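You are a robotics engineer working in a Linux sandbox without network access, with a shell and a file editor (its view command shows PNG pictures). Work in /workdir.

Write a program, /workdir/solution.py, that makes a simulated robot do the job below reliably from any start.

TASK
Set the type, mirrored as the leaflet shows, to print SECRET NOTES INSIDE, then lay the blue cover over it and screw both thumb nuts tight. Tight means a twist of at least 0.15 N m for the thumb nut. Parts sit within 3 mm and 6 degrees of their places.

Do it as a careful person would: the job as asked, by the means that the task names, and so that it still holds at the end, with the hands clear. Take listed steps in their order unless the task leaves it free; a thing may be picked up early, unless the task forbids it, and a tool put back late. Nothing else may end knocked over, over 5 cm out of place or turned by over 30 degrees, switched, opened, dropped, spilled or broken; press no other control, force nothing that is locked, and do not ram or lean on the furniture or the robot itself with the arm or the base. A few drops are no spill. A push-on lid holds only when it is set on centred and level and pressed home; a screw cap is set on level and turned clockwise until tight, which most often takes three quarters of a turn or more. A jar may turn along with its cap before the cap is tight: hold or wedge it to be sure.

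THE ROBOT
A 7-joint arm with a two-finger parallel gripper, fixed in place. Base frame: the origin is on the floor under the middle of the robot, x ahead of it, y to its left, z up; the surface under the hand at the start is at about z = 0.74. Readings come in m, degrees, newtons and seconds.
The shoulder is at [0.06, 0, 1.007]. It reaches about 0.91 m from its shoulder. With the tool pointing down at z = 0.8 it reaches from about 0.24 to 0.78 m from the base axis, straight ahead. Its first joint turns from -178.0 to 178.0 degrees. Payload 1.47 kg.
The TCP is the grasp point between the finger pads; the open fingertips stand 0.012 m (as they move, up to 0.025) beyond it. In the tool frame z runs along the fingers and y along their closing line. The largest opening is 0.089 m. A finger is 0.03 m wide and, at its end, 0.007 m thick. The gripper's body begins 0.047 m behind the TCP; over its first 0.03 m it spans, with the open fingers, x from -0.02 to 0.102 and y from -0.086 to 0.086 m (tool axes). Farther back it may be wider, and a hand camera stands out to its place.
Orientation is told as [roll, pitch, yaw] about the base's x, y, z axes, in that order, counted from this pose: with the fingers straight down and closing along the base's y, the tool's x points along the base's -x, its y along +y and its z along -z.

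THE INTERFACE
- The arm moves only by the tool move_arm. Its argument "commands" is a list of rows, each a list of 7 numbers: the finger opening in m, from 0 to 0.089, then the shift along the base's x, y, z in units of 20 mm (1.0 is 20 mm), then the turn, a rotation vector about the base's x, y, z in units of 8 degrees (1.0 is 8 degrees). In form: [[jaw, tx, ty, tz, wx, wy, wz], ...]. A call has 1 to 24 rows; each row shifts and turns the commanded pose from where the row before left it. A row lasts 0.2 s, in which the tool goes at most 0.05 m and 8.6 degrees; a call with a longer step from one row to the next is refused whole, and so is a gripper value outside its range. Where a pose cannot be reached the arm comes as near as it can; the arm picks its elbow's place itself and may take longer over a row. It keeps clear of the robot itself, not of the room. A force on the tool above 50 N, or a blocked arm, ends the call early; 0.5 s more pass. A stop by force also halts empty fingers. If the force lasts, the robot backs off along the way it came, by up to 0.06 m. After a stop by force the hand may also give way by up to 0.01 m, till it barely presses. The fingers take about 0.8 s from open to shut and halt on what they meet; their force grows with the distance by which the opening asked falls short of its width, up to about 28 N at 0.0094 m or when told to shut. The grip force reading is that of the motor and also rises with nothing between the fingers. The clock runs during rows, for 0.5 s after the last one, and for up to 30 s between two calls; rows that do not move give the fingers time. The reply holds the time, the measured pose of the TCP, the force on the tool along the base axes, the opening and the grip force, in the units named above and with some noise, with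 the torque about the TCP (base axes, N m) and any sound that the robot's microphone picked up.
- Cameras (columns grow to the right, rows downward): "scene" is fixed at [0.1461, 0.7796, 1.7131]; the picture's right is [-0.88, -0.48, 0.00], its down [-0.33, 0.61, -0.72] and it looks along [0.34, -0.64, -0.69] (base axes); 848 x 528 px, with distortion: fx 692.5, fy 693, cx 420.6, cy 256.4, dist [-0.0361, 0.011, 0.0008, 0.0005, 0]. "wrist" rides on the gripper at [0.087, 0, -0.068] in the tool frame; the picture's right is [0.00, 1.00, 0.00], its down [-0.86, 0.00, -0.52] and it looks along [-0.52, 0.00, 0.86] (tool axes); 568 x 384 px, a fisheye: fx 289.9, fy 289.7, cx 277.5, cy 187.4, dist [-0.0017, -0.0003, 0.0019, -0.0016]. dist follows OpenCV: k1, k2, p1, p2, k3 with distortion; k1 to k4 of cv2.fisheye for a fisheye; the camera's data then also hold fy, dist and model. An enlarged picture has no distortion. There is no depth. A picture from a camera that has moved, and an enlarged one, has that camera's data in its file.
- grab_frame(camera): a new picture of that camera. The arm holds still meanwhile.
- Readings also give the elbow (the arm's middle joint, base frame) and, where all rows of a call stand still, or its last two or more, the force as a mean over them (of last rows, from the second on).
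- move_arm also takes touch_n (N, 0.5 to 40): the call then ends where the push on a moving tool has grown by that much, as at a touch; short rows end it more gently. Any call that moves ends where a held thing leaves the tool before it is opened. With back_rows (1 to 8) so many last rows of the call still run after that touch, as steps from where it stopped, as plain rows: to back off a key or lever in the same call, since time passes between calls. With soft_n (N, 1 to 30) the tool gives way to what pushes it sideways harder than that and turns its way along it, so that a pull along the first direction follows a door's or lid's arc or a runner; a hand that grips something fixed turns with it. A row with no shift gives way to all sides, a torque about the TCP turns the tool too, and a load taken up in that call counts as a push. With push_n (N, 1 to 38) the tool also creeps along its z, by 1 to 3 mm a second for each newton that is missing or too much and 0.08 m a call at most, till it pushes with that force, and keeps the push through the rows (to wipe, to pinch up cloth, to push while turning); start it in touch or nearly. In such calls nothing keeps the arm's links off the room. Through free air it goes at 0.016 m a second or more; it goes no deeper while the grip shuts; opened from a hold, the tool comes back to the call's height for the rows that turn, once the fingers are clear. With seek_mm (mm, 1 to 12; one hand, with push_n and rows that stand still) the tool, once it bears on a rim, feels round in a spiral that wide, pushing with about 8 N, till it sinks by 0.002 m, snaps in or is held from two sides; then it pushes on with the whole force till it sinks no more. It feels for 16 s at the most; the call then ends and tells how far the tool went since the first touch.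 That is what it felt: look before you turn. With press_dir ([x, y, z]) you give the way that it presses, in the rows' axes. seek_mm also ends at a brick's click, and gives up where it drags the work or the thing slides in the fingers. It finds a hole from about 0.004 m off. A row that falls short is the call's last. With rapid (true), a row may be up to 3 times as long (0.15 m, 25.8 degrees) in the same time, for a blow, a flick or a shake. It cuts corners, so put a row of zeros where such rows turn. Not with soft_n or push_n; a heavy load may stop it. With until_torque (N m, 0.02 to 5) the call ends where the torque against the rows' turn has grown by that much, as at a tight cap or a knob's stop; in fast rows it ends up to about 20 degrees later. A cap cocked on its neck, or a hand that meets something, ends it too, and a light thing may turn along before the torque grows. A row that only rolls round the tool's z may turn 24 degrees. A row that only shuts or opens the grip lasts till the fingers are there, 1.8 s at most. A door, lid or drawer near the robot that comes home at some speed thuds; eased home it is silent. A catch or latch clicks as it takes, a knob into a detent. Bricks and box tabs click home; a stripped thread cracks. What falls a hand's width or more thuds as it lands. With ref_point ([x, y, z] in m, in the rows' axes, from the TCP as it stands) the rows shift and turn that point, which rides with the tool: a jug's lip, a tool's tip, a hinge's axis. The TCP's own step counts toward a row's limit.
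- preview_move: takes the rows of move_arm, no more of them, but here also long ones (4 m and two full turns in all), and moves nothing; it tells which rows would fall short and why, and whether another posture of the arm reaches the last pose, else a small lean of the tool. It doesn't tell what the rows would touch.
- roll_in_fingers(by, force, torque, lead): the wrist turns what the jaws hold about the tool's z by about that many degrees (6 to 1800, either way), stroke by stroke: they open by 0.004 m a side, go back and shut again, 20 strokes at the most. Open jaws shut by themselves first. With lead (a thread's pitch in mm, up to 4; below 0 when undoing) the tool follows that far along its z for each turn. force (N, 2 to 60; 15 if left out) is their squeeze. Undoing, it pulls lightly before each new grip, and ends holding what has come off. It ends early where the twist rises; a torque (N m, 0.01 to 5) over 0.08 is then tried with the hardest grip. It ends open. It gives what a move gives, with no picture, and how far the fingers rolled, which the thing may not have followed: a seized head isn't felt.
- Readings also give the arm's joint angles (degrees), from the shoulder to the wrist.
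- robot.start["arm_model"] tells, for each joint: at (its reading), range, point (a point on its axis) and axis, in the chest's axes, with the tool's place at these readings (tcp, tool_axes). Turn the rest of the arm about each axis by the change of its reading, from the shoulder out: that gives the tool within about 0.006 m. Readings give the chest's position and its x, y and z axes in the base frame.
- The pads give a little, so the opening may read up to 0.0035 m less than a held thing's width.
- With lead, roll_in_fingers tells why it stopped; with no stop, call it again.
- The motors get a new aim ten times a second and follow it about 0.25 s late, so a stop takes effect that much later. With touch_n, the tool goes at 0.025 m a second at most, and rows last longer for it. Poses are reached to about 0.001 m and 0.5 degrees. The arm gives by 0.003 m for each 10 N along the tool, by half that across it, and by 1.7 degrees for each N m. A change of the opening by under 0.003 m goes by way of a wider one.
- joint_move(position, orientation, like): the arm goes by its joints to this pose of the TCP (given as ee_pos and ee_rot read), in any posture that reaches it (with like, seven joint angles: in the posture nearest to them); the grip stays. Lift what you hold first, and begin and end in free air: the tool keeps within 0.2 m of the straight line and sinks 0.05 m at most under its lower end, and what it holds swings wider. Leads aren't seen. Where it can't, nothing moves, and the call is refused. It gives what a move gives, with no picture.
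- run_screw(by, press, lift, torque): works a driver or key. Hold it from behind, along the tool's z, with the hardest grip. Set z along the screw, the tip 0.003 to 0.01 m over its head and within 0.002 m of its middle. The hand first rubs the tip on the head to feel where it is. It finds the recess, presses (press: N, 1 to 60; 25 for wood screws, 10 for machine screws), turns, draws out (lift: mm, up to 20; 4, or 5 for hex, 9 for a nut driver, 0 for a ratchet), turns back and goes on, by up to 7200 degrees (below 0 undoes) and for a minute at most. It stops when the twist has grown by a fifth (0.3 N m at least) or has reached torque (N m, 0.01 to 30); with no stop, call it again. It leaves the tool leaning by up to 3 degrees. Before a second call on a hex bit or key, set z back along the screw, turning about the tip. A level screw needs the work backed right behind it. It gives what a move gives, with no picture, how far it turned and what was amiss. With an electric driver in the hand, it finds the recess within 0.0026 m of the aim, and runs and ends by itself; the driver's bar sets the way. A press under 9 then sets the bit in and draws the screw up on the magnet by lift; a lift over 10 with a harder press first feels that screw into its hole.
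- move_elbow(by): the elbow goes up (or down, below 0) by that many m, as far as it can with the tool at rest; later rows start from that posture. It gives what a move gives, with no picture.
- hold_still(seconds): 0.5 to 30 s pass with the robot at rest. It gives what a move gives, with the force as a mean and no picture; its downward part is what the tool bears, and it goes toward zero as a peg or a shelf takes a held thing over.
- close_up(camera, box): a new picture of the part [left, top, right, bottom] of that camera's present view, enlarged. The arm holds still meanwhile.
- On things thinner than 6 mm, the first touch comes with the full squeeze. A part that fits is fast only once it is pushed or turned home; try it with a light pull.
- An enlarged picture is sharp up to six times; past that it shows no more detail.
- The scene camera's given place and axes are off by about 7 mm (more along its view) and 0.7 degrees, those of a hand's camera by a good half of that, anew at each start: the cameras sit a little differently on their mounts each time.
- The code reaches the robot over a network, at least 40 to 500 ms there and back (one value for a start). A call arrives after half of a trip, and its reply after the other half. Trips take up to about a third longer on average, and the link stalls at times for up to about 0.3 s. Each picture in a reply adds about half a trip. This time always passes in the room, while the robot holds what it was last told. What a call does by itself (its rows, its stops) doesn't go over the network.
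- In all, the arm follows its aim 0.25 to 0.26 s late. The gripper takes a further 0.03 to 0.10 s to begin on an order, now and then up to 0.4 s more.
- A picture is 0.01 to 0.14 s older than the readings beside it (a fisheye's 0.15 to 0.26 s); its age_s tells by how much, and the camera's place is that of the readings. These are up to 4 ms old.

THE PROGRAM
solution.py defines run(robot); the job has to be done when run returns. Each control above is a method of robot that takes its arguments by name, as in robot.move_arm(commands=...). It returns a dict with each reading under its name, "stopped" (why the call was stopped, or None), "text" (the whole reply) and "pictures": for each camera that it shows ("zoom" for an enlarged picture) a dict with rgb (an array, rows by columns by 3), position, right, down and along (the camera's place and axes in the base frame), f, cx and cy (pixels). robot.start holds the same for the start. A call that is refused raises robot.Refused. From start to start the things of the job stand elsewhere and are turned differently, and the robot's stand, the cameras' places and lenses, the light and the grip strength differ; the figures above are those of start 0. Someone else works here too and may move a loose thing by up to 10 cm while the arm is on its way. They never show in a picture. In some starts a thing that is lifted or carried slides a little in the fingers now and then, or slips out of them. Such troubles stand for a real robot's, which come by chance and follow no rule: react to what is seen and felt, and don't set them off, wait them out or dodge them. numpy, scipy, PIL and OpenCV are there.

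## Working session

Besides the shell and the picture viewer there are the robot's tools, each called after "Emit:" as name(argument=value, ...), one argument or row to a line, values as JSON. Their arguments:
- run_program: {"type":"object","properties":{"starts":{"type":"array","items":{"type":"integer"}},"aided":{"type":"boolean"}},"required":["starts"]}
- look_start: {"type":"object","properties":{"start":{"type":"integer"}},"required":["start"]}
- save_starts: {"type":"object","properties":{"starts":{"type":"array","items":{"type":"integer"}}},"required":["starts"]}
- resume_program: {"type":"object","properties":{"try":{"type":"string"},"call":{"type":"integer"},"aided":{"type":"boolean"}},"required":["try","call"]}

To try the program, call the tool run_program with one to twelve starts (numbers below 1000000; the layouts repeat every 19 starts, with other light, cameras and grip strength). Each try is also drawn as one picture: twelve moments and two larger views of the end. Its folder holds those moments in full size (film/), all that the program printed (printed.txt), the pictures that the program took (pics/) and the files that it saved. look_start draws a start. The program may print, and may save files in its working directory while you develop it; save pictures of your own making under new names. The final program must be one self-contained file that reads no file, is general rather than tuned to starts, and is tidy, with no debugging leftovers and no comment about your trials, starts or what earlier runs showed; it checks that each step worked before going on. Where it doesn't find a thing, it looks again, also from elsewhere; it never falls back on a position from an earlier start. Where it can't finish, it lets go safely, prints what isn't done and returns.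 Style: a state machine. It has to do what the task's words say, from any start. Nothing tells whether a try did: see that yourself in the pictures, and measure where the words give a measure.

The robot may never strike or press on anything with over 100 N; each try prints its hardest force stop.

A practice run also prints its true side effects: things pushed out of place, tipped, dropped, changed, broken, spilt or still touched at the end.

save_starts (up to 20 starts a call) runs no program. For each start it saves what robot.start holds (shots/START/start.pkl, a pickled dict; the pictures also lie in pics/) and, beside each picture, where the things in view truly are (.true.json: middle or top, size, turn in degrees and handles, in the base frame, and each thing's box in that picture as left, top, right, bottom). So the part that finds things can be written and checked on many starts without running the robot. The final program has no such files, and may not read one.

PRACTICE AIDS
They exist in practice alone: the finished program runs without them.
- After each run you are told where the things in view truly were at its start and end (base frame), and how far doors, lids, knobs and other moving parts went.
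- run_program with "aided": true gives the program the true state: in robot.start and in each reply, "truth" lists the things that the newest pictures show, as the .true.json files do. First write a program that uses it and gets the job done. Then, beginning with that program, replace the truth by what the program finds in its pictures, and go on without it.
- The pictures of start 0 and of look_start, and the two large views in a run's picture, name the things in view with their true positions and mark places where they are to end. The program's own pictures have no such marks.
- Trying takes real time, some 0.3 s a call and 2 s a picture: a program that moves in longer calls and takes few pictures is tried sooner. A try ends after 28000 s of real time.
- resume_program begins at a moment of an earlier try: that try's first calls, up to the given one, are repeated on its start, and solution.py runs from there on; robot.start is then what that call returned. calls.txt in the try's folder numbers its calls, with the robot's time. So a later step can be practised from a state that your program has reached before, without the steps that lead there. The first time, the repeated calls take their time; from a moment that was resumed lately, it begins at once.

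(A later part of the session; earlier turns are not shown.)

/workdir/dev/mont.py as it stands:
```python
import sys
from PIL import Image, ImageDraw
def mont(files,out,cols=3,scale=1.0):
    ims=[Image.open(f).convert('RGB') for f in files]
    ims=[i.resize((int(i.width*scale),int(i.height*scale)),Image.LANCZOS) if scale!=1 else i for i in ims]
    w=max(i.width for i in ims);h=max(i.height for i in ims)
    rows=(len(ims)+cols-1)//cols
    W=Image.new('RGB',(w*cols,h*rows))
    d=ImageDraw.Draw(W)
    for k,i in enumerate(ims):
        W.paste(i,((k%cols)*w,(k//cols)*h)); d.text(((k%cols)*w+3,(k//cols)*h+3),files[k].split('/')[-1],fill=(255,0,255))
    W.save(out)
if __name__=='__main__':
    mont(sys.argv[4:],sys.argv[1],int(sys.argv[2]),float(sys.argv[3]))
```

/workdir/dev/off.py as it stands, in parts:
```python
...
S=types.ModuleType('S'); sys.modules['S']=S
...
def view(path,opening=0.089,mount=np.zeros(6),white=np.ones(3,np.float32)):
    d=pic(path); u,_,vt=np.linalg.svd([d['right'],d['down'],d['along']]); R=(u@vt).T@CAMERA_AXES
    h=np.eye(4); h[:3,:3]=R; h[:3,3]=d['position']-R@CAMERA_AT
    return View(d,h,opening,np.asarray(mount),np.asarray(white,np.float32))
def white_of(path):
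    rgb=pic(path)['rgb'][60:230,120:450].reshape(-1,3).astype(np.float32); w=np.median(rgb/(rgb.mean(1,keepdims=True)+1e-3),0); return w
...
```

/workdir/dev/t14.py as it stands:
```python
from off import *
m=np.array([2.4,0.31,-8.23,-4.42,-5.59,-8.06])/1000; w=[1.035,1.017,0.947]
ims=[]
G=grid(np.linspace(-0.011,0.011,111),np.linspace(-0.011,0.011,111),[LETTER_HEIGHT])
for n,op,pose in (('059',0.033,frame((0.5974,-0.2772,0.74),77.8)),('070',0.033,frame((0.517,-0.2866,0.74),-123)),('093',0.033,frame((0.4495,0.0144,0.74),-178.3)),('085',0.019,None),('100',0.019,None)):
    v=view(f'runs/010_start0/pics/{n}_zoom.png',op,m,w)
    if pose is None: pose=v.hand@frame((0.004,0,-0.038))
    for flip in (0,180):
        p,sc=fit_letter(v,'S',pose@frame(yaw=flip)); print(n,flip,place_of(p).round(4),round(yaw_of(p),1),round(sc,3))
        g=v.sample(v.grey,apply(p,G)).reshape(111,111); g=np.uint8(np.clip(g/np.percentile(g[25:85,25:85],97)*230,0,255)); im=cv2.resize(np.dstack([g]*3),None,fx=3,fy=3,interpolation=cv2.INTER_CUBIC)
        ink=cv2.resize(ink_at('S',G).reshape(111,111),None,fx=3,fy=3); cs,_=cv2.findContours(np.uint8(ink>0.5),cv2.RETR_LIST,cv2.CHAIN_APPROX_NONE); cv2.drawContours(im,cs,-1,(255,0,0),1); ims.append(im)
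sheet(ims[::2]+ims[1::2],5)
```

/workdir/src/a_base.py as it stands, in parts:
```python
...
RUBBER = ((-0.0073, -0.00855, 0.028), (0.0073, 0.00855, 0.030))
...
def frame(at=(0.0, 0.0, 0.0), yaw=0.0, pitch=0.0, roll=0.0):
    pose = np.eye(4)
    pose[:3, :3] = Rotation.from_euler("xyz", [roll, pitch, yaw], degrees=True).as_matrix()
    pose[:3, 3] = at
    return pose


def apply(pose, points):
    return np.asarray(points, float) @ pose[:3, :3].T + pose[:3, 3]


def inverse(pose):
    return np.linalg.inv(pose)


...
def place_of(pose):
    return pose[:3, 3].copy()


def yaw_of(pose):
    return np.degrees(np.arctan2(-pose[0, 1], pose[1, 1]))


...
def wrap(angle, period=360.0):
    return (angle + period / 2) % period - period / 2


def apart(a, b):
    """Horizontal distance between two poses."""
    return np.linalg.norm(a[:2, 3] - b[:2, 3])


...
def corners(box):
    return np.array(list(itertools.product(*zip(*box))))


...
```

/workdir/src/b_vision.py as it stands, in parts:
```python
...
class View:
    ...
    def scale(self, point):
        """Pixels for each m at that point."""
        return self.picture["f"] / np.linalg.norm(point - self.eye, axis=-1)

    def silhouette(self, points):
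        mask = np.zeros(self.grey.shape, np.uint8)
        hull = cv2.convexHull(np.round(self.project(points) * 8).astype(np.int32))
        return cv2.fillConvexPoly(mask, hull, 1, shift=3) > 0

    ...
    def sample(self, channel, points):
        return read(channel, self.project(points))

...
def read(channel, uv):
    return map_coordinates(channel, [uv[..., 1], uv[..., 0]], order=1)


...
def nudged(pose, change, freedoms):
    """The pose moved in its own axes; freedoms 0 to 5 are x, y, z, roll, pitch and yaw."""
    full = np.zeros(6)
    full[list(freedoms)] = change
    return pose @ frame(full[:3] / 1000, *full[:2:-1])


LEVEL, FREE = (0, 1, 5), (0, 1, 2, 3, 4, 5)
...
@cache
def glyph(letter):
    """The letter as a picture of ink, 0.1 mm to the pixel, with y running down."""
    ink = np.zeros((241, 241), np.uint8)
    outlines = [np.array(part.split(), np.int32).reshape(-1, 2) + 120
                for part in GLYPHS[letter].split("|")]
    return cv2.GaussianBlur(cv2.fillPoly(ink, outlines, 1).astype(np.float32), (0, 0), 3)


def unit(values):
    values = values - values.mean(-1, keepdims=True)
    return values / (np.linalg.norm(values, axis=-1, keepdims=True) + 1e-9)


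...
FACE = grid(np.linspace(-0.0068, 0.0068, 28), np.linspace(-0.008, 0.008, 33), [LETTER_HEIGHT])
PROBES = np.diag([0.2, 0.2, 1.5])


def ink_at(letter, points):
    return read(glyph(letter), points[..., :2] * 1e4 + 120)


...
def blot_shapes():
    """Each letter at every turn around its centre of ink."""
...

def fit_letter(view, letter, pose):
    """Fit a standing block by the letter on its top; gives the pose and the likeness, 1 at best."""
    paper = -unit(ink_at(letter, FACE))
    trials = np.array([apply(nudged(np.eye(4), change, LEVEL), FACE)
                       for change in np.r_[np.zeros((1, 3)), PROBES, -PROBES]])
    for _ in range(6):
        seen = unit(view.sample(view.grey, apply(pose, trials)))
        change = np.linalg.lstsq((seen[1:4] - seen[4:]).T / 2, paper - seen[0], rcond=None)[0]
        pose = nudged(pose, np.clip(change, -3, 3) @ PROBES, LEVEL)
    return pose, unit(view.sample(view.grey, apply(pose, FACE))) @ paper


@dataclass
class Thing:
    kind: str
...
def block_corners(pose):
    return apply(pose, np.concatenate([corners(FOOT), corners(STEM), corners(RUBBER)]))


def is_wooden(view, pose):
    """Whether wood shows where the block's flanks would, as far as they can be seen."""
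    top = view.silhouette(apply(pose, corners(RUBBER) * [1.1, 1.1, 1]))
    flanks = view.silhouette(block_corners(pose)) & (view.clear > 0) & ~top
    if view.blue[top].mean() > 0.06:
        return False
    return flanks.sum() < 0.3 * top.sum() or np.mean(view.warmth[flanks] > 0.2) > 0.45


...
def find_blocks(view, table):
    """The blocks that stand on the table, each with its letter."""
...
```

```bash
cd /workdir && cat > dev/t15.py <<'E'
from off import *
m=np.array([2.4,0.31,-8.23,-4.42,-5.59,-8.06])/1000; w=[1.035,1.017,0.947]
def basis(F,deg):
    x,y=F[:,0]/0.007,F[:,1]/0.008
    B=np.stack([x**i*y**j for i in range(deg+1) for j in range(deg+1-i)],1); return np.linalg.qr(B)[0]
for n,op,pose in (('059',0.033,frame((0.5974,-0.2772,0.74),77.8)),('070',0.033,frame((0.517,-0.2866,0.74),-123)),('093',0.033,frame((0.4495,0.0144,0.74),-178.3)),('085',0.019,None),('100',0.019,None)):
    v=view(f'runs/010_start0/pics/{n}_zoom.png',op,m,w)
    if pose is None: pose=v.hand@frame((0.004,0,-0.038))
    for flip in (0,180):
        p,sc=fit_letter(v,'S',pose@frame(yaw=flip)); out=[]
        for deg in (0,1,2,3):
            Q=basis(FACE,deg); f=lambda a: unit(a-(a@Q)@Q.T)
            out.append(float(f(v.sample(v.light,apply(p,FACE)))@f(-ink_at('S',FACE))))
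        print(n,flip,round(sc,3),np.round(out,3))
E
cd dev && sed -i 's#runs/010#../runs/010#' t15.py && python3 t15.py; cd ..; cat runs/010_start0/log.txt | grep -v '^   #' | head -80
```

```text
059 0 0.973 [0.975 0.976 0.968 0.968]
059 180 0.947 [0.95  0.95  0.931 0.932]
070 0 0.869 [0.918 0.95  0.935 0.938]
070 180 0.844 [0.892 0.932 0.909 0.911]
093 0 0.892 [0.934 0.959 0.944 0.95 ]
093 180 0.877 [0.919 0.93  0.899 0.904]
085 0 0.71 [0.764 0.782 0.76  0.777]
085 180 0.691 [0.741 0.771 0.743 0.755]
100 0 0.687 [0.739 0.76  0.74  0.76 ]
100 180 0.668 [0.718 0.752 0.729 0.743]
STATE locate 0 None
leaflet [0.8341, 0.0471, 0.7342] -86.0394 [1.0353000164031982, 1.0170999765396118, 0.9466000199317932]
plate found [0.564, -0.012, 0.74] -88.0 0.6866000294685364
STATE calibrate 18 None
calibration [2.4, 0.31, -8.23, -4.42, -5.59, -8.06, 8.28, 5.35, 0.02, -1.85] [0.92, 0.97, 0.96, 0.75, 0.99] [np.int64(196), np.int64(199), np.int64(136), np.int64(213), np.int64(199)] [0.5696, -0.0201, 0.74] -89.8494
leaflet [0.8303, 0.0411, 0.7437] -87.518
STATE survey 53 None
cover [0.7194, -0.0196, 0.7505] -95.4154 0.2411 score 0.7907999753952026 0.8851
seen [('N', 0.6303, -0.326, np.float64(61.2), 0.972), ('E', 0.7827, -0.2982, np.float64(-26.9), 0.976)]
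seen [('E', 0.7842, -0.2977, np.float64(-27.3), 0.981), ('R', 0.737, -0.199, np.float64(88.6), 0.976), ('O', 0.6338, -0.1832, np.float64(121.9), 0.972)]
seen [('T', 0.6503, 0.1544, np.float64(-8.6), 0.983), ('E', 0.6808, 0.2594, np.float64(-78.7), 0.975), ('nut', 0.7457, 0.2565, np.float64(-0.0), 0.556)]
seen [('E', 0.6816, 0.2596, np.float64(-78.9), 0.984), ('E', 0.7402, 0.3039, np.float64(160.8), 0.982), ('nut', 0.7469, 0.2572, np.float64(-0.0), 0.903)]
seen [('T', 0.5302, 0.1677, np.float64(-26.7), 0.979), ('D', 0.4796, 0.1757, np.float64(-100.8), 0.969), ('E', 0.6812, 0.2603, np.float64(-78.9), 0.99), ('E', 0.7396, 0.3046, np.float64(160.9), 0.98), ('nut', 0.7456, 0.2583, np.float64(-0.0), 0.542)]
seen [('T', 0.6497, 0.1553, np.float64(-8.4), 0.989), ('T', 0.5292, 0.1679, np.float64(-26.8), 0.981), ('D', 0.4786, 0.176, np.float64(-100.4), 0.961), ('E', 0.6802, 0.2603, np.float64(-78.8), 0.989), ('nut', 0.7446, 0.2575, np.float64(-0.0), 0.542)]
seen [('N', 0.6312, -0.325, np.float64(60.8), 0.974), ('S', 0.5175, -0.2864, np.float64(-122.9), 0.976), ('S', 0.5979, -0.2768, np.float64(78.0), 0.982), ('E', 0.5604, -0.2008, np.float64(-162.2), 0.98), ('R', 0.7363, -0.1986, np.float64(88.9), 0.982), ('O', 0.6333, -0.1827, np.float64(121.5), 0.979), ('I', 0.4178, -0.0562, np.float64(37.4), 0.984), ('nut', 0.4983, -0.1739, np.float64(-0.0), 1.0)]
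seen [('N', 0.6306, -0.3255, np.float64(61.1), 0.978), ('S', 0.5169, -0.2868, np.float64(-122.8), 0.981), ('S', 0.5973, -0.2773, np.float64(78.1), 0.982)]
seen [('S', 0.5163, -0.2865, np.float64(-123.2), 0.986)]
seen [('S', 0.517, -0.2862, np.float64(-123.2), 0.987), ('I', 0.4175, -0.0559, np.float64(37.4), 0.992), ('nut', 0.4981, -0.1735, np.float64(-0.0), 0.806)]
seen [('I', 0.4182, -0.0557, np.float64(37.3), 0.989), ('C', 0.3142, 0.1152, np.float64(60.1), 0.966), ('T', 0.5291, 0.1677, np.float64(-26.9), 0.993), ('D', 0.4786, 0.1757, np.float64(-100.7), 0.984)]
seen []
missing {'S': 1, 'N': 1, 'I': 1}
STATE choose 124 None
STATE fetch 124 ('S', [0.5973, -0.2773, 0.74], 78)
seen [('S', 0.5974, -0.2772, np.float64(77.8), 0.973)]
grasp [0.5966, -0.2811, 0.778] 77.845 -0.0 True
STATE set_block 134 ('S', [0.5974, -0.2772, 0.74], 78)
STATE dropped 138 ('S', [0.5974, -0.2772, 0.74], 78)
DROPPED S
STATE look_around 138 ('S', [0.5983, -0.2268, 0.8365], 126)
seen [('N', 0.5902, -0.4151, np.float64(104.9), 0.971), ('N', 0.6312, -0.3251, np.float64(61.0), 0.965), ('E', 0.7835, -0.2974, np.float64(-27.1), 0.978), ('S', 0.5175, -0.2866, np.float64(-123.1), 0.955), ('E', 0.5604, -0.2009, np.float64(-162.1), 0.975), ('R', 0.7364, -0.1987, np.float64(88.5), 0.979), ('O', 0.6333, -0.1828, np.float64(121.5), 0.976)]
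STATE choose 143 ('S', [0.5983, -0.2268, 0.8365], 126)
STATE fetch 143 ('S', [0.5175, -0.2866, 0.74], -123)
seen []
STATE look_around 147 ('S', [0.5175, -0.2866, 0.74], -123)
seen [('N', 0.5897, -0.4152, np.float64(104.7), 0.977), ('N', 0.6307, -0.3253, np.float64(61.5), 0.969), ('S', 0.517, -0.2867, np.float64(-123.0), 0.973), ('S', 0.5959, -0.2584, np.float64(94.3), 0.982), ('E', 0.5598, -0.2012, np.float64(-162.2), 0.986), ('O', 0.6327, -0.1831, np.float64(121.8), 0.975), ('nut', 0.4979, -0.1735, np.float64(-0.0), 1.0)]
STATE choose 152 ('S', [0.5175, -0.2866, 0.74], -123)
STATE fetch 152 ('S', [0.5959, -0.2584, 0.74], 94)
seen [('S', 0.5958, -0.2587, np.float64(93.8), 0.962)]
grasp [0.5961, -0.2627, 0.778] 93.8231 -0.0 True
STATE set_block 162 ('S', [0.5958, -0.2587, 0.74], 94)
held [0.58, -0.08, 0.0, 0.0] [0.659, 0.21, 0.054] [-0.25, 0.06, 1.09, 0.13] [0.665, 0.219, 0.125]
STATE park 175 ('S', [0.5958, -0.2587, 0.74], 94)
STATE choose 187 ('S', [0.45, 0.015, 0.74], -178)
STATE fetch 187 ('S', [0.45, 0.015, 0.74], -178)
seen [('S', 0.4495, 0.0144, np.float64(-178.3), 0.892)]
grasp [0.4535, 0.0145, 0.778] -178.2971 -0.0 True
STATE set_block 193 ('S', [0.4495, 0.0144, 0.74], -178)
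held [-0.24, 0.18, 0.0, 0.0] [0.638, 0.227, 0.044] [-1.82, 0.16, 1.95, -0.15] [0.654, 0.228, 0.105]
STATE park 204 ('S', [0.4495, 0.0144, 0.74], -178)
STATE choose 215 ('S', [0.45, 0.015, 0.74], -178)
STATE fetch 215 ('S', [0.45, 0.015, 0.74], -178)
seen [('S', 0.4496, 0.0138, np.float64(-177.9), 0.893)]
grasp [0.4536, 0.0139, 0.778] -177.8814 -0.0 True
STATE set_block 223 ('S', [0.4496, 0.0138, 0.74], -178)
STATE park 223 ('S', [0.4496, 0.0138, 0.74], -178)
STATE choose 231 ('S', [0.45, 0.015, 0.74], -178)
STATE fetch 231 ('S', [0.45, 0.015, 0.74], -178)
seen [('S', 0.4508, 0.0142, np.float64(-177.9), 0.893)]
grasp [0.4548, 0.0144, 0.778] -177.9324 -0.0 True
STATE set_block 239 ('S', [0.4508, 0.0142, 0.74], -178)
held [-0.66, -0.42, 0.0, 0.0] [0.65, 0.221, 0.053] [-3.48, -0.67, 3.16, -0.87] [0.705, 0.22, 0.051]
STATE park 249 ('S', [0.4508, 0.0142, 0.74], -178)
STATE dropped 253 ('S', [0.4508, 0.0142, 0.74], -178)
DROPPED S
STATE look_around 254 ('S', [0.4533, 0.0134, 0.8438], -178)
seen [('I', 0.418, -0.0558, np.float64(37.5), 0.986), ('C', 0.3139, 0.1153, np.float64(59.9), 0.972), ('I', 0.5952, 0.1606, np.float64(15.6), 0.988), ('T', 0.529, 0.1676, np.float64(-27.1), 0.975), ('D', 0.4785, 0.1757, np.float64(-100.5), 0.977), ('nut', 0.4984, -0.1727, np.float64(-0.0), 0.514)]
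STATE choose 258 ('S', [0.4533, 0.0134, 0.8438], -178)
STATE fetch 258 ('S', [0.517, -0.2867, 0.74], -123)
seen []
STATE look_around 262 ('S', [0.517, -0.2867, 0.74], -123)
seen [('N', 0.5896, -0.4151, np.float64(104.8), 0.977), ('N', 0.6306, -0.3252, np.float64(61.5), 0.972), ('S', 0.5169, -0.2865, np.float64(-122.9), 0.973), ('E', 0.5598, -0.201, np.float64(-162.0), 0.986), ('O', 0.6327, -0.1829, np.float64(121.6), 0.974), ('nut', 0.4979, -0.1733, np.float64(-0.0), 0.986)]
STATE choose 266 ('S', [0.517, -0.2867, 0.74], -123)
STATE fetch 266 ('S', [0.5169, -0.2865, 0.74], -123)
seen []
STATE look_around 270 ('S', [0.5169, -0.2865, 0.74], -123)
seen [('N', 0.5897, -0.4149, np.float64(104.8), 0.974), ('N', 0.6306, -0.325, np.float64(61.6), 0.971), ('S', 0.517, -0.2864, np.float64(-122.9), 0.974), ('E', 0.5598, -0.2009, np.float64(-161.9), 0.985), ('O', 0.6327, -0.1828, np.float64(121.8), 0.976), ('nut', 0.498, -0.1733, np.float64(-0.0), 1.0)]
STATE choose 275 ('S', [0.5169, -0.2865, 0.74], -123)
STATE fetch 275 ('S', [0.517, -0.2864, 0.74], -123)
seen []
STATE look_around 279 ('S', [0.517, -0.2864, 0.74], -123)
```

```bash
cd /workdir && python3 dev/t14.py 2>&1 | head -3; export PYTHONPATH=dev; python3 dev/t14.py >/dev/null; cp dev/m.png dev/m1.png; python3 dev/mont.py dev/m.png 3 0.6 runs/010_start0/pics/070_zoom.png runs/010_start0/pics/085_zoom.png runs/010_start0/pics/100_zoom.png; python3 -c "
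import cv2; print(cv2.imread('runs/010_start0/pics/085_zoom.png').shape)"; cat runs/010_start0/pics/085_zoom.json
```

```text
059 0 [ 0.5974 -0.2771  0.74  ] 77.8 0.973
059 180 [ 0.5974 -0.277   0.74  ] -103.3 0.947
070 0 [ 0.5171 -0.2868  0.74  ] -122.0 0.869
{"position": [0.6046, 0.0209, 0.8741], "right": [1.0, 0.0036, 0.0019], "down": [0.0021, -0.8553, 0.518], "along": [0.0035, -0.518, -0.8553], "f": 843.3, "cx": 285.5, "cy": 231.8, "age_s": 0.2}Traceback (most recent call last):
  File "/workdir/dev/t14.py", line 1, in <module>
    from off import *
  File "/workdir/dev/off.py", line 1, in <module>
    import sys,json,glob,time,os; import numpy as np, cv2
                                  ^^^^^^^^^^^^^^^^^^^^^^^
ModuleNotFoundError: No module named 'cv2'
Traceback (most recent call last):
  File "<string>", line 2, in <module>
    import cv2; print(cv2.imread('runs/010_start0/pics/085_zoom.png').shape)
    ^^^^^^^^^^
ModuleNotFoundError: No module named 'cv2'
```

View /workdir/dev/m.png

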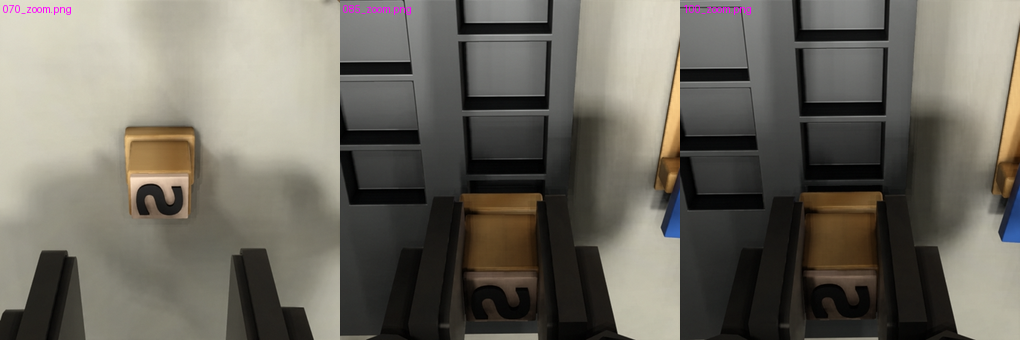

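View /workdir/dev/m1.png

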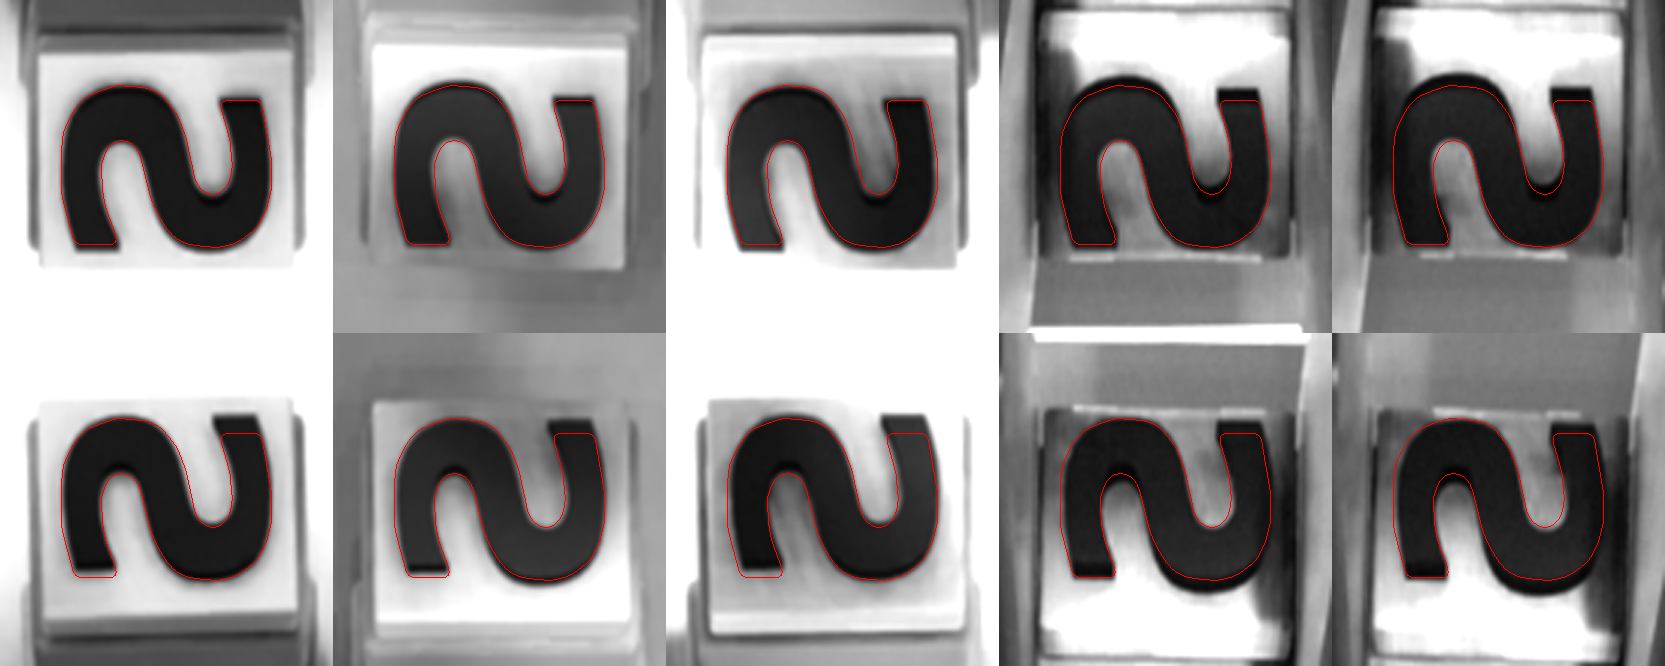

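```bash
cd /workdir && cat > dev/t15.py <<'E'
from off import *
m=np.array([2.4,0.31,-8.23,-4.42,-5.59,-8.06])/1000; w=[1.035,1.017,0.947]
def poly(F,deg):
    x,y=F[:,0]/0.007,F[:,1]/0.008
    return np.stack([x**i*y**j for i in range(deg+1) for j in range(deg+1-i)],1)
def fit(v,letter,pose,relief,deg,top,chan):
    F=FACE.copy(); F[:,2]=top
    sight=F-apply(inverse(pose),v.eye); d=sight/-sight[:,2:]*relief
    ink=np.max([ink_at(letter,F+s*d) for s in (0,.5,1)],0)
    P=poly(F,deg); Q=np.linalg.qr(np.c_[P*(1-ink)[:,None],ink])[0]; Q0=np.linalg.qr(P)[0]
    def res(x):
        s=v.sample(chan,apply(nudged(pose,x,LEVEL),F)); return (s-(s@Q)@Q.T)/np.linalg.norm(s-(s@Q0)@Q0.T)
    r=least_squares(res,np.zeros(3),diff_step=None,x_scale=[.2,.2,1.5],jac=lambda x:np.array([(res(x+p)-res(x-p))/2/p.sum() for p in PROBES]).T,max_nfev=10)
    return np.sqrt(max(0,1-2*r.cost)),r.x
for n,op,pose in (('059',0.033,frame((0.5974,-0.2772,0.74),77.8)),('070',0.033,frame((0.517,-0.2866,0.74),-123)),('093',0.033,frame((0.4495,0.0144,0.74),-178.3)),('085',0.019,None),('100',0.019,None)):
    v=view(f'runs/010_start0/pics/{n}_zoom.png',op,m,w)
    if pose is None: pose=v.hand@frame((0.004,0,-0.038))
    for flip in (0,180):
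        p,sc=fit_letter(v,'S',pose@frame(yaw=flip))
        for nm,ch in (('grey',v.grey),('light',v.light)):
            print(n,flip,nm,round(sc,3),[[round(fit(v,'S',p,r,deg,0.031,ch)[0],3) for r in (0,0.0005,0.0008,0.0012)] for deg in (1,2)])
E
python3 dev/t15.py | sed 's/np.float64//g'
```

```text
059 0 grey 0.973 [[(0.974), (0.985), (0.987), (0.986)], [(0.965), (0.981), (0.984), (0.983)]]
059 0 light 0.973 [[(0.975), (0.982), (0.981), (0.973)], [(0.966), (0.976), (0.973), (0.963)]]
059 180 grey 0.947 [[(0.948), (0.956), (0.958), (0.955)], [(0.929), (0.938), (0.94), (0.936)]]
059 180 light 0.947 [[(0.951), (0.955), (0.952), (0.946)], [(0.933), (0.937), (0.933), (0.924)]]
070 0 grey 0.869 [[(0.953), (0.963), (0.965), (0.962)], [(0.954), (0.964), (0.965), (0.958)]]
070 0 light 0.869 [[(0.95), (0.961), (0.962), (0.956)], [(0.936), (0.949), (0.949), (0.939)]]
070 180 grey 0.844 [[(0.941), (0.945), (0.948), (0.944)], [(0.935), (0.937), (0.938), (0.93)]]
070 180 light 0.844 [[(0.932), (0.936), (0.932), (0.929)], [(0.909), (0.912), (0.906), (0.901)]]
093 0 grey 0.892 [[(0.939), (0.953), (0.957), (0.958)], [(0.941), (0.957), (0.96), (0.958)]]
093 0 light 0.892 [[(0.95), (0.959), (0.96), (0.956)], [(0.931), (0.943), (0.943), (0.934)]]
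093 180 grey 0.877 [[(0.91), (0.924), (0.928), (0.933)], [(0.885), (0.901), (0.906), (0.911)]]
093 180 light 0.877 [[(0.928), (0.937), (0.938), (0.936)], [(0.895), (0.906), (0.906), (0.901)]]
085 0 grey 0.71 [[(0.786), (0.814), (0.818), (0.803)], [(0.864), (0.908), (0.917), (0.901)]]
085 0 light 0.71 [[(0.82), (0.849), (0.852), (0.833)], [(0.856), (0.906), (0.915), (0.896)]]
085 180 grey 0.691 [[(0.785), (0.799), (0.795), (0.771)], [(0.844), (0.876), (0.874), (0.851)]]
085 180 light 0.691 [[(0.817), (0.83), (0.824), (0.796)], [(0.843), (0.871), (0.872), (0.841)]]
100 0 grey 0.687 [[(0.789), (0.814), (0.816), (0.802)], [(0.872), (0.913), (0.921), (0.906)]]
100 0 light 0.687 [[(0.82), (0.845), (0.845), (0.825)], [(0.866), (0.91), (0.917), (0.898)]]
100 180 grey 0.668 [[(0.786), (0.799), (0.793), (0.765)], [(0.851), (0.882), (0.878), (0.854)]]
100 180 light 0.668 [[(0.814), (0.826), (0.817), (0.79)], [(0.843), (0.876), (0.872), (0.841)]]
```

```bash
cd /workdir && python3 - <<'E'
import re
s=open('src/b_vision.py').read()
old=s[s.index('def fit_letter('):s.index('@dataclass\nclass Thing')]
new='''def letter_misfit(view, letter, pose):
    """A function that tells, for poses near this one, what the letter leaves unexplained of the
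    block's top. The letter is raised, so its walls show, and the light on it is uneven."""
    sight = FACE - apply(inverse(pose), view.eye)
    ink = np.max([ink_at(letter, FACE - sight / sight[:, 2:] * depth) for depth in (0, 0.0004, 0.0008)], 0)
    lettered = np.linalg.qr(np.c_[SHADING * (1 - ink)[:, None], ink])[0]

    def rest(poses):
        seen = view.sample(view.grey, np.array([apply(pose, FACE) for pose in poses]))
        seen = seen - seen @ SHADING @ SHADING.T
        seen /= np.linalg.norm(seen, axis=1, keepdims=True) + 1e-9
        return np.where((seen @ ink)[:, None] < 0, seen - seen @ lettered @ lettered.T, seen)
    return rest


def likeness_of(rest):
    return np.sqrt(max(0.0, 1 - (rest ** 2).sum()))


def fit_letter(view, letter, pose):
    """Fit a standing block by the letter on its top; gives the pose and the likeness, 1 at best."""
    rest = letter_misfit(view, letter, pose)
    probes = [nudged(np.eye(4), change, LEVEL) for change in np.r_[np.zeros((1, 3)), PROBES, -PROBES]]
    for _ in range(7):
        left = rest(pose @ probes)
        change = np.linalg.lstsq((left[1:4] - left[4:]).T / 2, -left[0], rcond=None)[0]
        pose = nudged(pose, np.clip(change, -3, 3) @ PROBES, LEVEL)
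    return pose, likeness_of(rest([pose]))


'''
s=s.replace(old,new)
s=s.replace('''PROBES = np.diag''','''SHADING = np.linalg.qr(np.transpose([(FACE[:, 0] / 0.007) ** i * (FACE[:, 1] / 0.008) ** j
                                     for i in range(3) for j in range(3 - i)]))[0]
PROBES = np.diag''')
s=s.replace("seen - seen @ lettered @ lettered.T, seen)","seen - seen @ lettered @ lettered.T, seen)")
open('src/b_vision.py','w').write(s)
E
ls runs/010_start0/pics | grep png | head -30 | tr '\n' ' '; grep -n 'picture' runs/010_start0/log.txt | head -24 | tr '\n' ' '
```

```text
000_scene.png 000_wrist.png 003_wrist.png 004_wrist.png 007_wrist.png 010_zoom.png 012_zoom.png 015_zoom.png 017_zoom.png 020_zoom.png 023_wrist.png 026_zoom.png 029_zoom.png 031_zoom.png 034_zoom.png 036_zoom.png 039_zoom.png 041_zoom.png 044_zoom.png 046_zoom.png 049_zoom.png 051_zoom.png 054_zoom.png 056_zoom.png 059_zoom.png 068_zoom.png 070_zoom.png 073_zoom.png 075_zoom.png 085_zoom.png 5:   #3 picture opening 0.0888 6:   #4 picture opening 0.0888 9:   #6 picture opening 0.0888 13:   #8 picture opening 0.0888 15:   #10 picture opening 0.0888 17:   #12 picture opening 0.0888 19:   #14 picture opening 0.0888 21:   #16 picture opening 0.0888 24:   #18 picture opening 0.0888 28:   #20 picture opening 0.0888 31:   #22 picture opening 0.0888 34:   #24 picture opening 0.0888 37:   #26 picture opening 0.0888 40:   #28 picture opening 0.0888 43:   #30 picture opening 0.0888 46:   #32 picture opening 0.0888 49:   #34 picture opening 0.0888 52:   #36 picture opening 0.0888 55:   #38 picture opening 0.0888 58:   #40 picture opening 0.0888 61:   #42 picture opening 0.0888 64:   #44 picture opening 0.0888 70:   #46 picture opening 0.0333 83:   #53 picture opening 0.0889 
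```

```bash
cd /workdir && P=runs/010_start0/pics; python3 dev/mont.py dev/m.png 4 0.7 $P/029_zoom.png $P/031_zoom.png $P/034_zoom.png $P/036_zoom.png $P/046_zoom.png $P/044_zoom.png $P/041_zoom.png $P/039_zoom.png $P/049_zoom.png $P/051_zoom.png $P/054_zoom.png $P/056_zoom.png
```

```text
(no output)
```

View /workdir/dev/m.png

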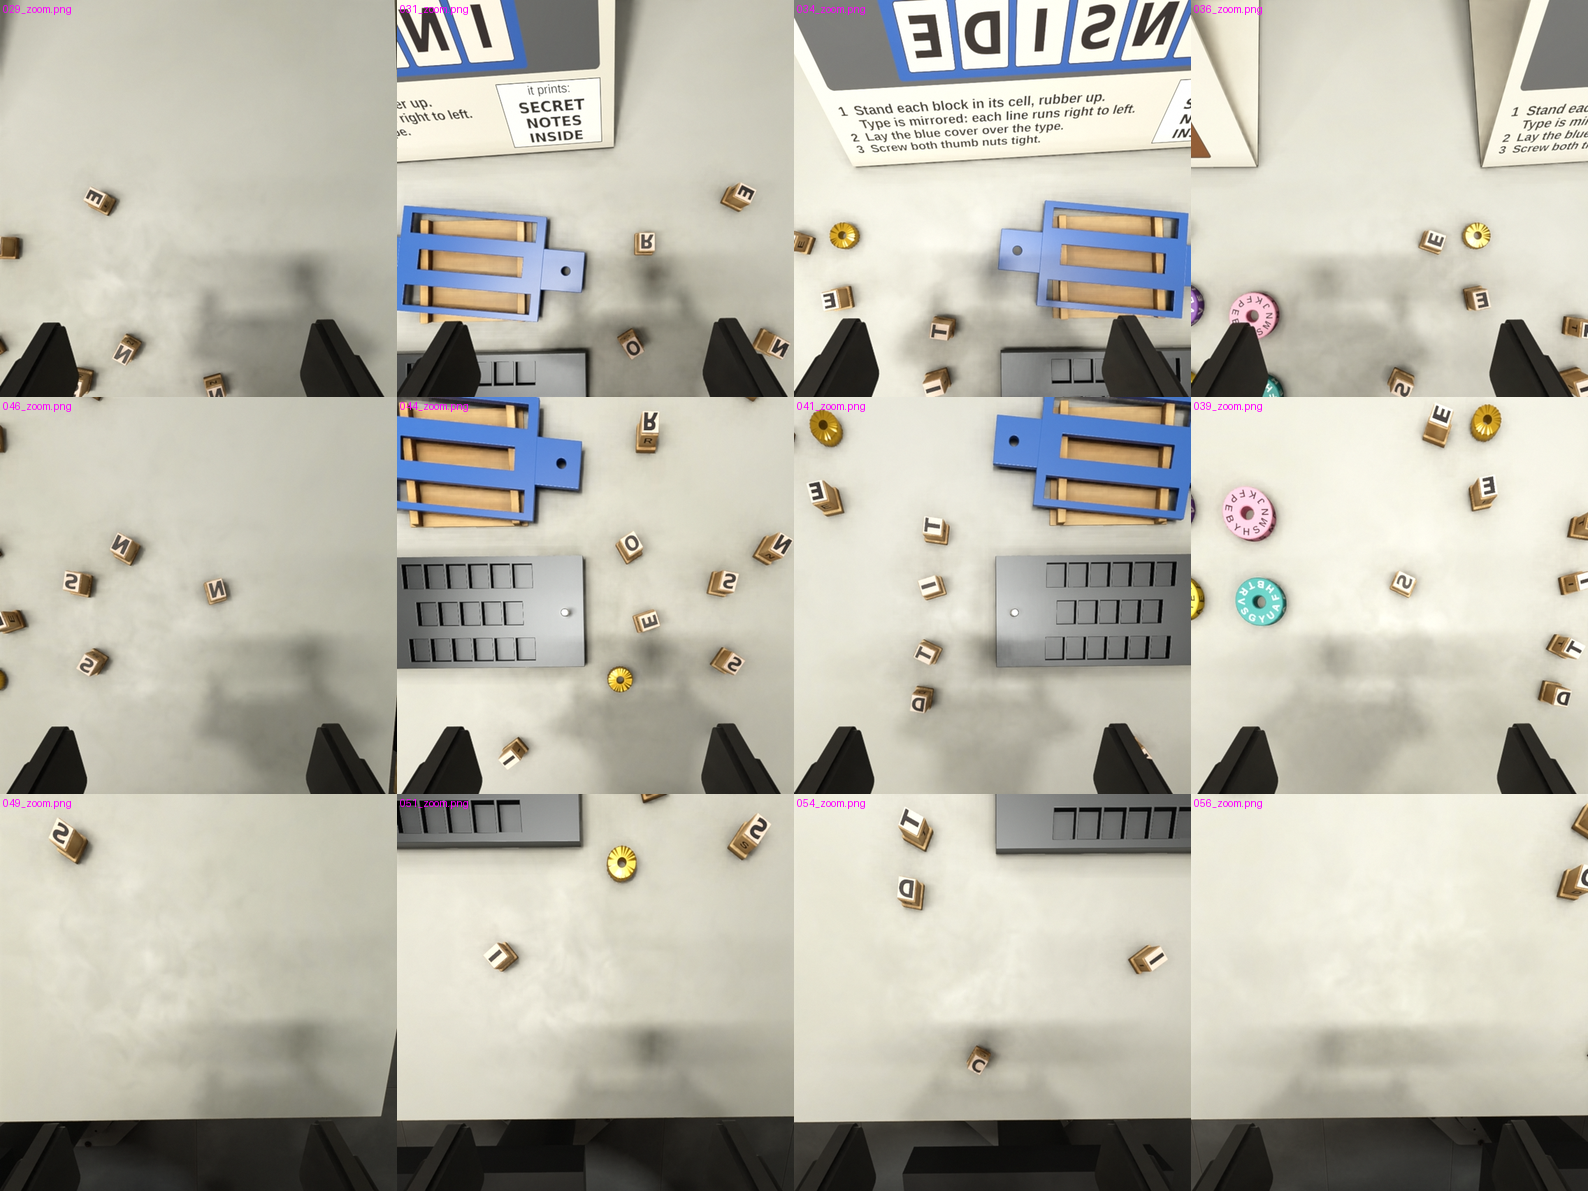

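```bash
cd /workdir && cat > dev/t16.py <<'E'
from off import *
m=np.array([2.4,0.31,-8.23,-4.42,-5.59,-8.06])/1000; w=[1.035,1.017,0.947]
orig=S.is_wooden
def iw(view,pose):
    top = view.silhouette(apply(pose, corners(RUBBER) * [1.1, 1.1, 1]))
    flanks = view.silhouette(block_corners(pose)) & (view.clear > 0) & ~top
    print('     ',place_of(pose)[:2].round(3),'blue',view.blue[top].mean().round(3),'ratio',(flanks.sum()/top.sum()).round(2),'warm',[np.mean(view.warmth[flanks]>t).round(2) for t in (0.1,0.15,0.2)],orig(view,pose))
    return orig(view,pose)
S.is_wooden=iw
for n in ('039','046','041','070','093'):
    v=view(f'runs/010_start0/pics/{n}_zoom.png',0.089,m,w); t=time.time()
    print(n,[(b.kind,round(b.score,3)) for b in find_blocks(v,0.74)],time.time()-t)
E
python3 dev/t16.py | sed 's/np.float64//g'
```

```text
      [0.53  0.167] blue 0.01 ratio 1.05 warm [(0.89), (0.84), (0.77)] True
      [0.479 0.175] blue 0.0 ratio 1.18 warm [(0.89), (0.84), (0.78)] True
      [0.681 0.26 ] blue 0.008 ratio 1.03 warm [(0.87), (0.82), (0.76)] True
      [0.74  0.305] blue 0.008 ratio 1.03 warm [(0.93), (0.88), (0.82)] True
      [0.596 0.338] blue 0.005 ratio 0.34 warm [(0.89), (0.63), (0.3)] False
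      [0.596 0.338] blue 0.005 ratio 0.34 warm [(0.89), (0.63), (0.3)] False
039 [('T', (0.951)), ('D', (0.952)), ('E', (0.956)), ('E', (0.958))] 1.3539402484893799
      [ 0.59  -0.415] blue 0.0 ratio 0.31 warm [(0.92), (0.76), (0.25)] False
      [ 0.631 -0.325] blue 0.0 ratio 0.67 warm [(0.95), (0.87), (0.69)] True
      [ 0.517 -0.287] blue 0.0 ratio 0.82 warm [(0.9), (0.82), (0.76)] True
      [ 0.597 -0.277] blue 0.0 ratio 0.77 warm [(0.95), (0.87), (0.74)] True
      [ 0.59  -0.415] blue 0.0 ratio 0.31 warm [(0.92), (0.76), (0.25)] False
      [ 0.59  -0.415] blue 0.0 ratio 0.31 warm [(0.92), (0.76), (0.25)] False
046 [('N', (0.929)), ('S', (0.953)), ('S', (0.955))] 0.7284624576568604
      [0.65  0.155] blue 0.004 ratio 0.73 warm [(0.87), (0.81), (0.73)] True
      [0.596 0.161] blue 0.001 ratio 0.51 warm [(0.89), (0.8), (0.43)] False
      [0.529 0.168] blue 0.0 ratio 0.57 warm [(0.88), (0.78), (0.63)] True
      [0.479 0.176] blue 0.0 ratio 0.77 warm [(0.89), (0.83), (0.76)] True
      [0.68 0.26] blue 0.002 ratio 1.26 warm [(0.87), (0.82), (0.78)] True
      [0.596 0.161] blue 0.001 ratio 0.51 warm [(0.89), (0.8), (0.43)] False
041 [('T', (0.969)), ('T', (0.963)), ('D', (0.952)), ('E', (0.958))] 0.9421062469482422
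      [ 0.517 -0.287] blue 0.001 ratio 1.03 warm [(0.98), (0.96), (0.96)] True
070 [('S', (0.908))] 0.15851521492004395
      [0.449 0.014] blue 0.001 ratio 1.05 warm [(0.97), (0.96), (0.95)] True
093 [('S', (0.892))] 0.10803627967834473
```

```bash
cd /workdir && python3 - <<'E'
s=open('src/b_vision.py').read()
s=s.replace('''        seen = seen - seen @ SHADING @ SHADING.T
        seen /= np.linalg.norm(seen, axis=1, keepdims=True) + 1e-9
        return np.where((seen @ ink)[:, None] < 0, seen - seen @ lettered @ lettered.T, seen)
''','''        plain = seen - seen @ SHADING @ SHADING.T
        left = np.where((plain @ ink)[:, None] < 0, seen - seen @ lettered @ lettered.T, plain)
        return left / (np.linalg.norm(plain, axis=1, keepdims=True) + 1e-9)
''')
s=s.replace("np.mean(view.warmth[flanks] > 0.2) > 0.45","np.mean(view.warmth[flanks] > 0.12) > 0.6")
open('src/b_vision.py','w').write(s)
E
python3 dev/t16.py | sed 's/np.float64//g' | grep -v blue
cat > dev/t11.py <<'E'
from off import *
rl=S.read_letter; marg=[]
def read_letter(view, blot, centre, table):
    names, shapes = blot_shapes(); likeness = shapes @ unit(blot); tried, fits = [], []
    for index in np.argsort(-likeness)[:30]:
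        letter, yaw, ink = names[index]
        if likeness[index] < max(0.7, likeness.max() - 0.1): break
        if all(letter != other or abs(wrap(yaw - turn)) > 30 for other, turn in tried):
            tried.append((letter, yaw)); fits.append(Thing(letter, *fit_letter(view, letter, frame((*centre[:2], table), yaw) @ frame(-ink))))
    fits.sort(key=lambda f:-f.score)
    if len(fits)>1 and fits[0].score>0.88 and not (fits[0].kind==fits[1].kind and fits[0].kind in 'NOI'): marg.append((round(fits[0].score-fits[1].score,3),fits[0].kind,fits[1].kind,round(fits[0].score,3)))
    return fits[0] if fits else None
S.read_letter=read_letter
for s in range(10):
    d=f'runs/008_start{s}/pics/'; W=sorted(glob.glob(d+'*_wrist.png'))[1:]; Z=sorted(glob.glob(d+'*_zoom.png'))
    w=white_of(W[0]); B=[]; t=time.time(); A=[]; marg.clear()
    for f in Z:
        v=view(f,white=w)
        for b in find_blocks(v,0.74):
            o=[x for x in B if apart(x.pose,b.pose)<0.02]; A.append(b.score)
            if o and (o[0].kind!=b.kind or abs(wrap(yaw_of(o[0].pose)-yaw_of(b.pose),180 if b.kind in 'NOI' else 360))>10): print('  conflict',o[0].kind,b.kind,o[0].score,b.score)
            if not o: B.append(b)
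    print(s,len(B),''.join(sorted(b.kind for b in B)),np.sort(A).round(2)[:4],round(time.time()-t,1),sorted(marg)[:3])
E
python3 dev/t11.py | sed 's/np.float64//g'
```

```text
039 [('T', (0.958)), ('D', (0.958)), ('E', (0.968)), ('E', (0.969)), ('S', (0.959))] 1.4537789821624756
046 [('N', (0.949)), ('N', (0.959)), ('S', (0.964)), ('S', (0.966))] 0.769291877746582
041 [('T', (0.978)), ('I', (0.98)), ('T', (0.968)), ('D', (0.96)), ('E', (0.969))] 0.9491066932678223
070 [('S', (0.966))] 0.1284642219543457
093 [('S', (0.96))] 0.1354832649230957
0 17 CDEEEEIINNORSSSTT [0.89 0.89 0.9  0.9 ] 8.3 [((0.026), 'S', 'S', (0.912)), ((0.027), 'S', 'S', (0.924)), ((0.028), 'S', 'S', (0.925))]
1 17 CDEEEEIINNORSSSTT [0.92 0.92 0.92 0.92] 5.3 [((0.029), 'S', 'S', (0.937)), ((0.029), 'S', 'S', (0.944)), ((0.032), 'S', 'S', (0.943))]
2 17 CDEEEEIINNORSSSTT [0.91 0.92 0.92 0.93] 6.1 [((0.034), 'S', 'S', (0.936)), ((0.036), 'S', 'S', (0.925)), ((0.038), 'S', 'S', (0.937))]
3 16 CDEEEEIINORSSSTT [0.88 0.89 0.9  0.9 ] 5.8 [((0.027), 'S', 'S', (0.92)), ((0.032), 'S', 'S', (0.927)), ((0.033), 'D', 'O', (0.931))]
4 17 CDEEEEIINNORSSSTT [0.9  0.91 0.91 0.91] 6.2 [((0.028), 'S', 'S', (0.937)), ((0.03), 'S', 'S', (0.917)), ((0.03), 'S', 'S', (0.924))]
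5 17 CDEEEEIINNORSSSTT [0.89 0.9  0.91 0.91] 6.2 [((0.032), 'S', 'S', (0.913)), ((0.037), 'S', 'S', (0.92)), ((0.038), 'S', 'S', (0.928))]
6 11 CDEIIOSSSTT [0.88 0.88 0.89 0.9 ] 6.8 [((0.022), 'D', 'O', (0.913)), ((0.026), 'S', 'S', (0.891)), ((0.026), 'S', 'S', (0.902))]
7 17 CDEEEEIINNORSSSTT [0.92 0.96 0.97 0.97] 6.5 [((0.03), 'S', 'S', (0.966)), ((0.031), 'S', 'S', (0.971)), ((0.032), 'D', 'O', (0.88))]
8 17 CDEEEEIINNORSSSTT [0.9  0.92 0.92 0.93] 6.2 [((0.029), 'S', 'S', (0.94)), ((0.031), 'S', 'S', (0.937)), ((0.032), 'S', 'S', (0.945))]
9 17 CDEEEEIINNORSSSTT [0.96 0.96 0.96 0.96] 7.1 [((0.031), 'S', 'S', (0.971)), ((0.036), 'S', 'S', (0.969)), ((0.038), 'S', 'S', (0.968))]
```

```bash
cd /workdir && python3 - <<'E'
s=open('src/b_vision.py').read()
s=s.replace('''def glyph(letter):
    """The letter as a picture of ink, 0.1 mm to the pixel, with y running down."""''','''def glyph(letter, blur):
    """The letter as a picture of ink, 0.1 mm to the pixel, with y running down."""''')
s=s.replace("astype(np.float32), (0, 0), 3)\n\n\ndef unit","astype(np.float32), (0, 0), blur)\n\n\ndef unit")
s=s.replace('''def ink_at(letter, points):
    return read(glyph(letter), points''','''def ink_at(letter, points, blur=3):
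    return read(glyph(letter, blur), points''')
s=s.replace('''    ink = np.max([ink_at(letter, FACE - sight / sight[:, 2:] * depth) for depth in (0, 0.0004, 0.0008)], 0)
''','''    blur = max(2, round(BLUR * 1e4 / view.scale(apply(pose, FACE[0]))))
    ink = np.max([ink_at(letter, FACE - sight / sight[:, 2:] * depth, blur)
                  for depth in (0, 0.0004, 0.0008)], 0)
''')
s=s.replace("PROBES = np.diag","BLUR = float(__import__('os').environ.get('BL',1.0))\nPROBES = np.diag")
open('src/b_vision.py','w').write(s)
E
for b in 0.9 1.3; do BL=$b python3 dev/t11.py | sed 's/np.float64//g' & done; wait
```

```text
0 17 CDEEEEIINNORSSSTT [0.94 0.94 0.94 0.95] 8.3 [((0.021), 'S', 'S', (0.95)), ((0.022), 'S', 'S', (0.944)), ((0.023), 'S', 'S', (0.946))]
1 19 CDEEEEIIIINNORSSSTT [0.88 0.88 0.97 0.97] 6.0 [((0.025), 'S', 'S', (0.969)), ((0.025), 'S', 'S', (0.971)), ((0.028), 'S', 'S', (0.976))]
2 17 CDEEEEIINNORSSSTT [0.95 0.95 0.96 0.96] 6.6 [((0.026), 'S', 'S', (0.952)), ((0.027), 'S', 'S', (0.963)), ((0.032), 'S', 'S', (0.962))]
3 17 CDEEEEIINNORSSSTT [0.95 0.95 0.96 0.96] 6.4 [((0.024), 'S', 'S', (0.97)), ((0.026), 'S', 'S', (0.97)), ((0.031), 'S', 'S', (0.964))]
4 17 CDEEEEIINNORSSSTT [0.96 0.96 0.96 0.96] 6.5 [((0.025), 'S', 'S', (0.961)), ((0.026), 'S', 'S', (0.968)), ((0.026), 'S', 'S', (0.968))]
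5 17 CDEEEEIINNORSSSTT [0.93 0.93 0.94 0.95] 6.7 [((0.026), 'S', 'S', (0.939)), ((0.032), 'S', 'S', (0.949)), ((0.032), 'S', 'S', (0.952))]
6 17 CDEEEEIINNORSSSTT [0.9  0.92 0.92 0.93] 6.7 [((0.012), 'S', 'S', (0.928)), ((0.024), 'S', 'S', (0.946)), ((0.024), 'S', 'S', (0.963))]
7 17 CDEEEEIINNORSSSTT [0.95 0.97 0.98 0.98] 7.1 [((0.024), 'S', 'S', (0.981)), ((0.027), 'S', 'S', (0.979)), ((0.029), 'S', 'S', (0.985))]
8 17 CDEEEEIINNORSSSTT [0.97 0.97 0.97 0.97] 6.9 [((0.024), 'S', 'S', (0.978)), ((0.025), 'S', 'S', (0.978)), ((0.028), 'S', 'S', (0.98))]
9 17 CDEEEEIINNORSSSTT [0.97 0.97 0.98 0.98] 6.9 [((0.026), 'S', 'S', (0.983)), ((0.029), 'S', 'S', (0.983)), ((0.031), 'S', 'S', (0.981))]
0 17 CDEEEEIINNORSSSTT [0.92 0.92 0.92 0.93] 8.1 [((0.016), 'S', 'S', (0.922)), ((0.017), 'S', 'S', (0.919)), ((0.02), 'S', 'S', (0.939))]
1 17 CDEEEEIINNORSSSTT [0.95 0.96 0.96 0.96] 6.3 [((0.021), 'S', 'S', (0.967)), ((0.022), 'S', 'S', (0.967)), ((0.024), 'S', 'S', (0.965))]
2 17 CDEEEEIINNORSSSTT [0.94 0.95 0.95 0.95] 6.7 [((0.02), 'S', 'S', (0.938)), ((0.022), 'S', 'S', (0.95)), ((0.032), 'S', 'S', (0.947))]
3 17 CDEEEEIINNORSSSTT [0.95 0.96 0.96 0.96] 6.8 [((0.021), 'S', 'S', (0.972)), ((0.023), 'S', 'S', (0.963)), ((0.028), 'S', 'S', (0.95))]
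4 17 CDEEEEIINNORSSSTT [0.95 0.95 0.95 0.96] 6.5 [((0.021), 'S', 'S', (0.955)), ((0.024), 'S', 'S', (0.967)), ((0.029), 'S', 'S', (0.965))]
5 17 CDEEEEIINNORSSSTT [0.93 0.93 0.93 0.93] 6.5 [((0.022), 'S', 'S', (0.929)), ((0.027), 'S', 'S', (0.949)), ((0.03), 'S', 'S', (0.956))]
6 17 CDEEEEIINNORSSSTT [0.94 0.95 0.95 0.95] 6.7 [((0.013), 'S', 'S', (0.946)), ((0.022), 'S', 'S', (0.959)), ((0.027), 'S', 'S', (0.947))]
7 17 CDEEEEIINNORSSSTT [0.94 0.94 0.94 0.94] 6.9 [((0.02), 'S', 'S', (0.959)), ((0.021), 'S', 'S', (0.964)), ((0.024), 'S', 'S', (0.962))]
8 17 CDEEEEIINNORSSSTT [0.96 0.96 0.96 0.96] 7.0 [((0.022), 'S', 'S', (0.964)), ((0.025), 'S', 'S', (0.971)), ((0.025), 'S', 'S', (0.977))]
9 17 CDEEEEIINNORSSSTT [0.96 0.96 0.96 0.96] 7.2 [((0.021), 'S', 'S', (0.968)), ((0.024), 'S', 'S', (0.969)), ((0.025), 'S', 'S', (0.965))]
```

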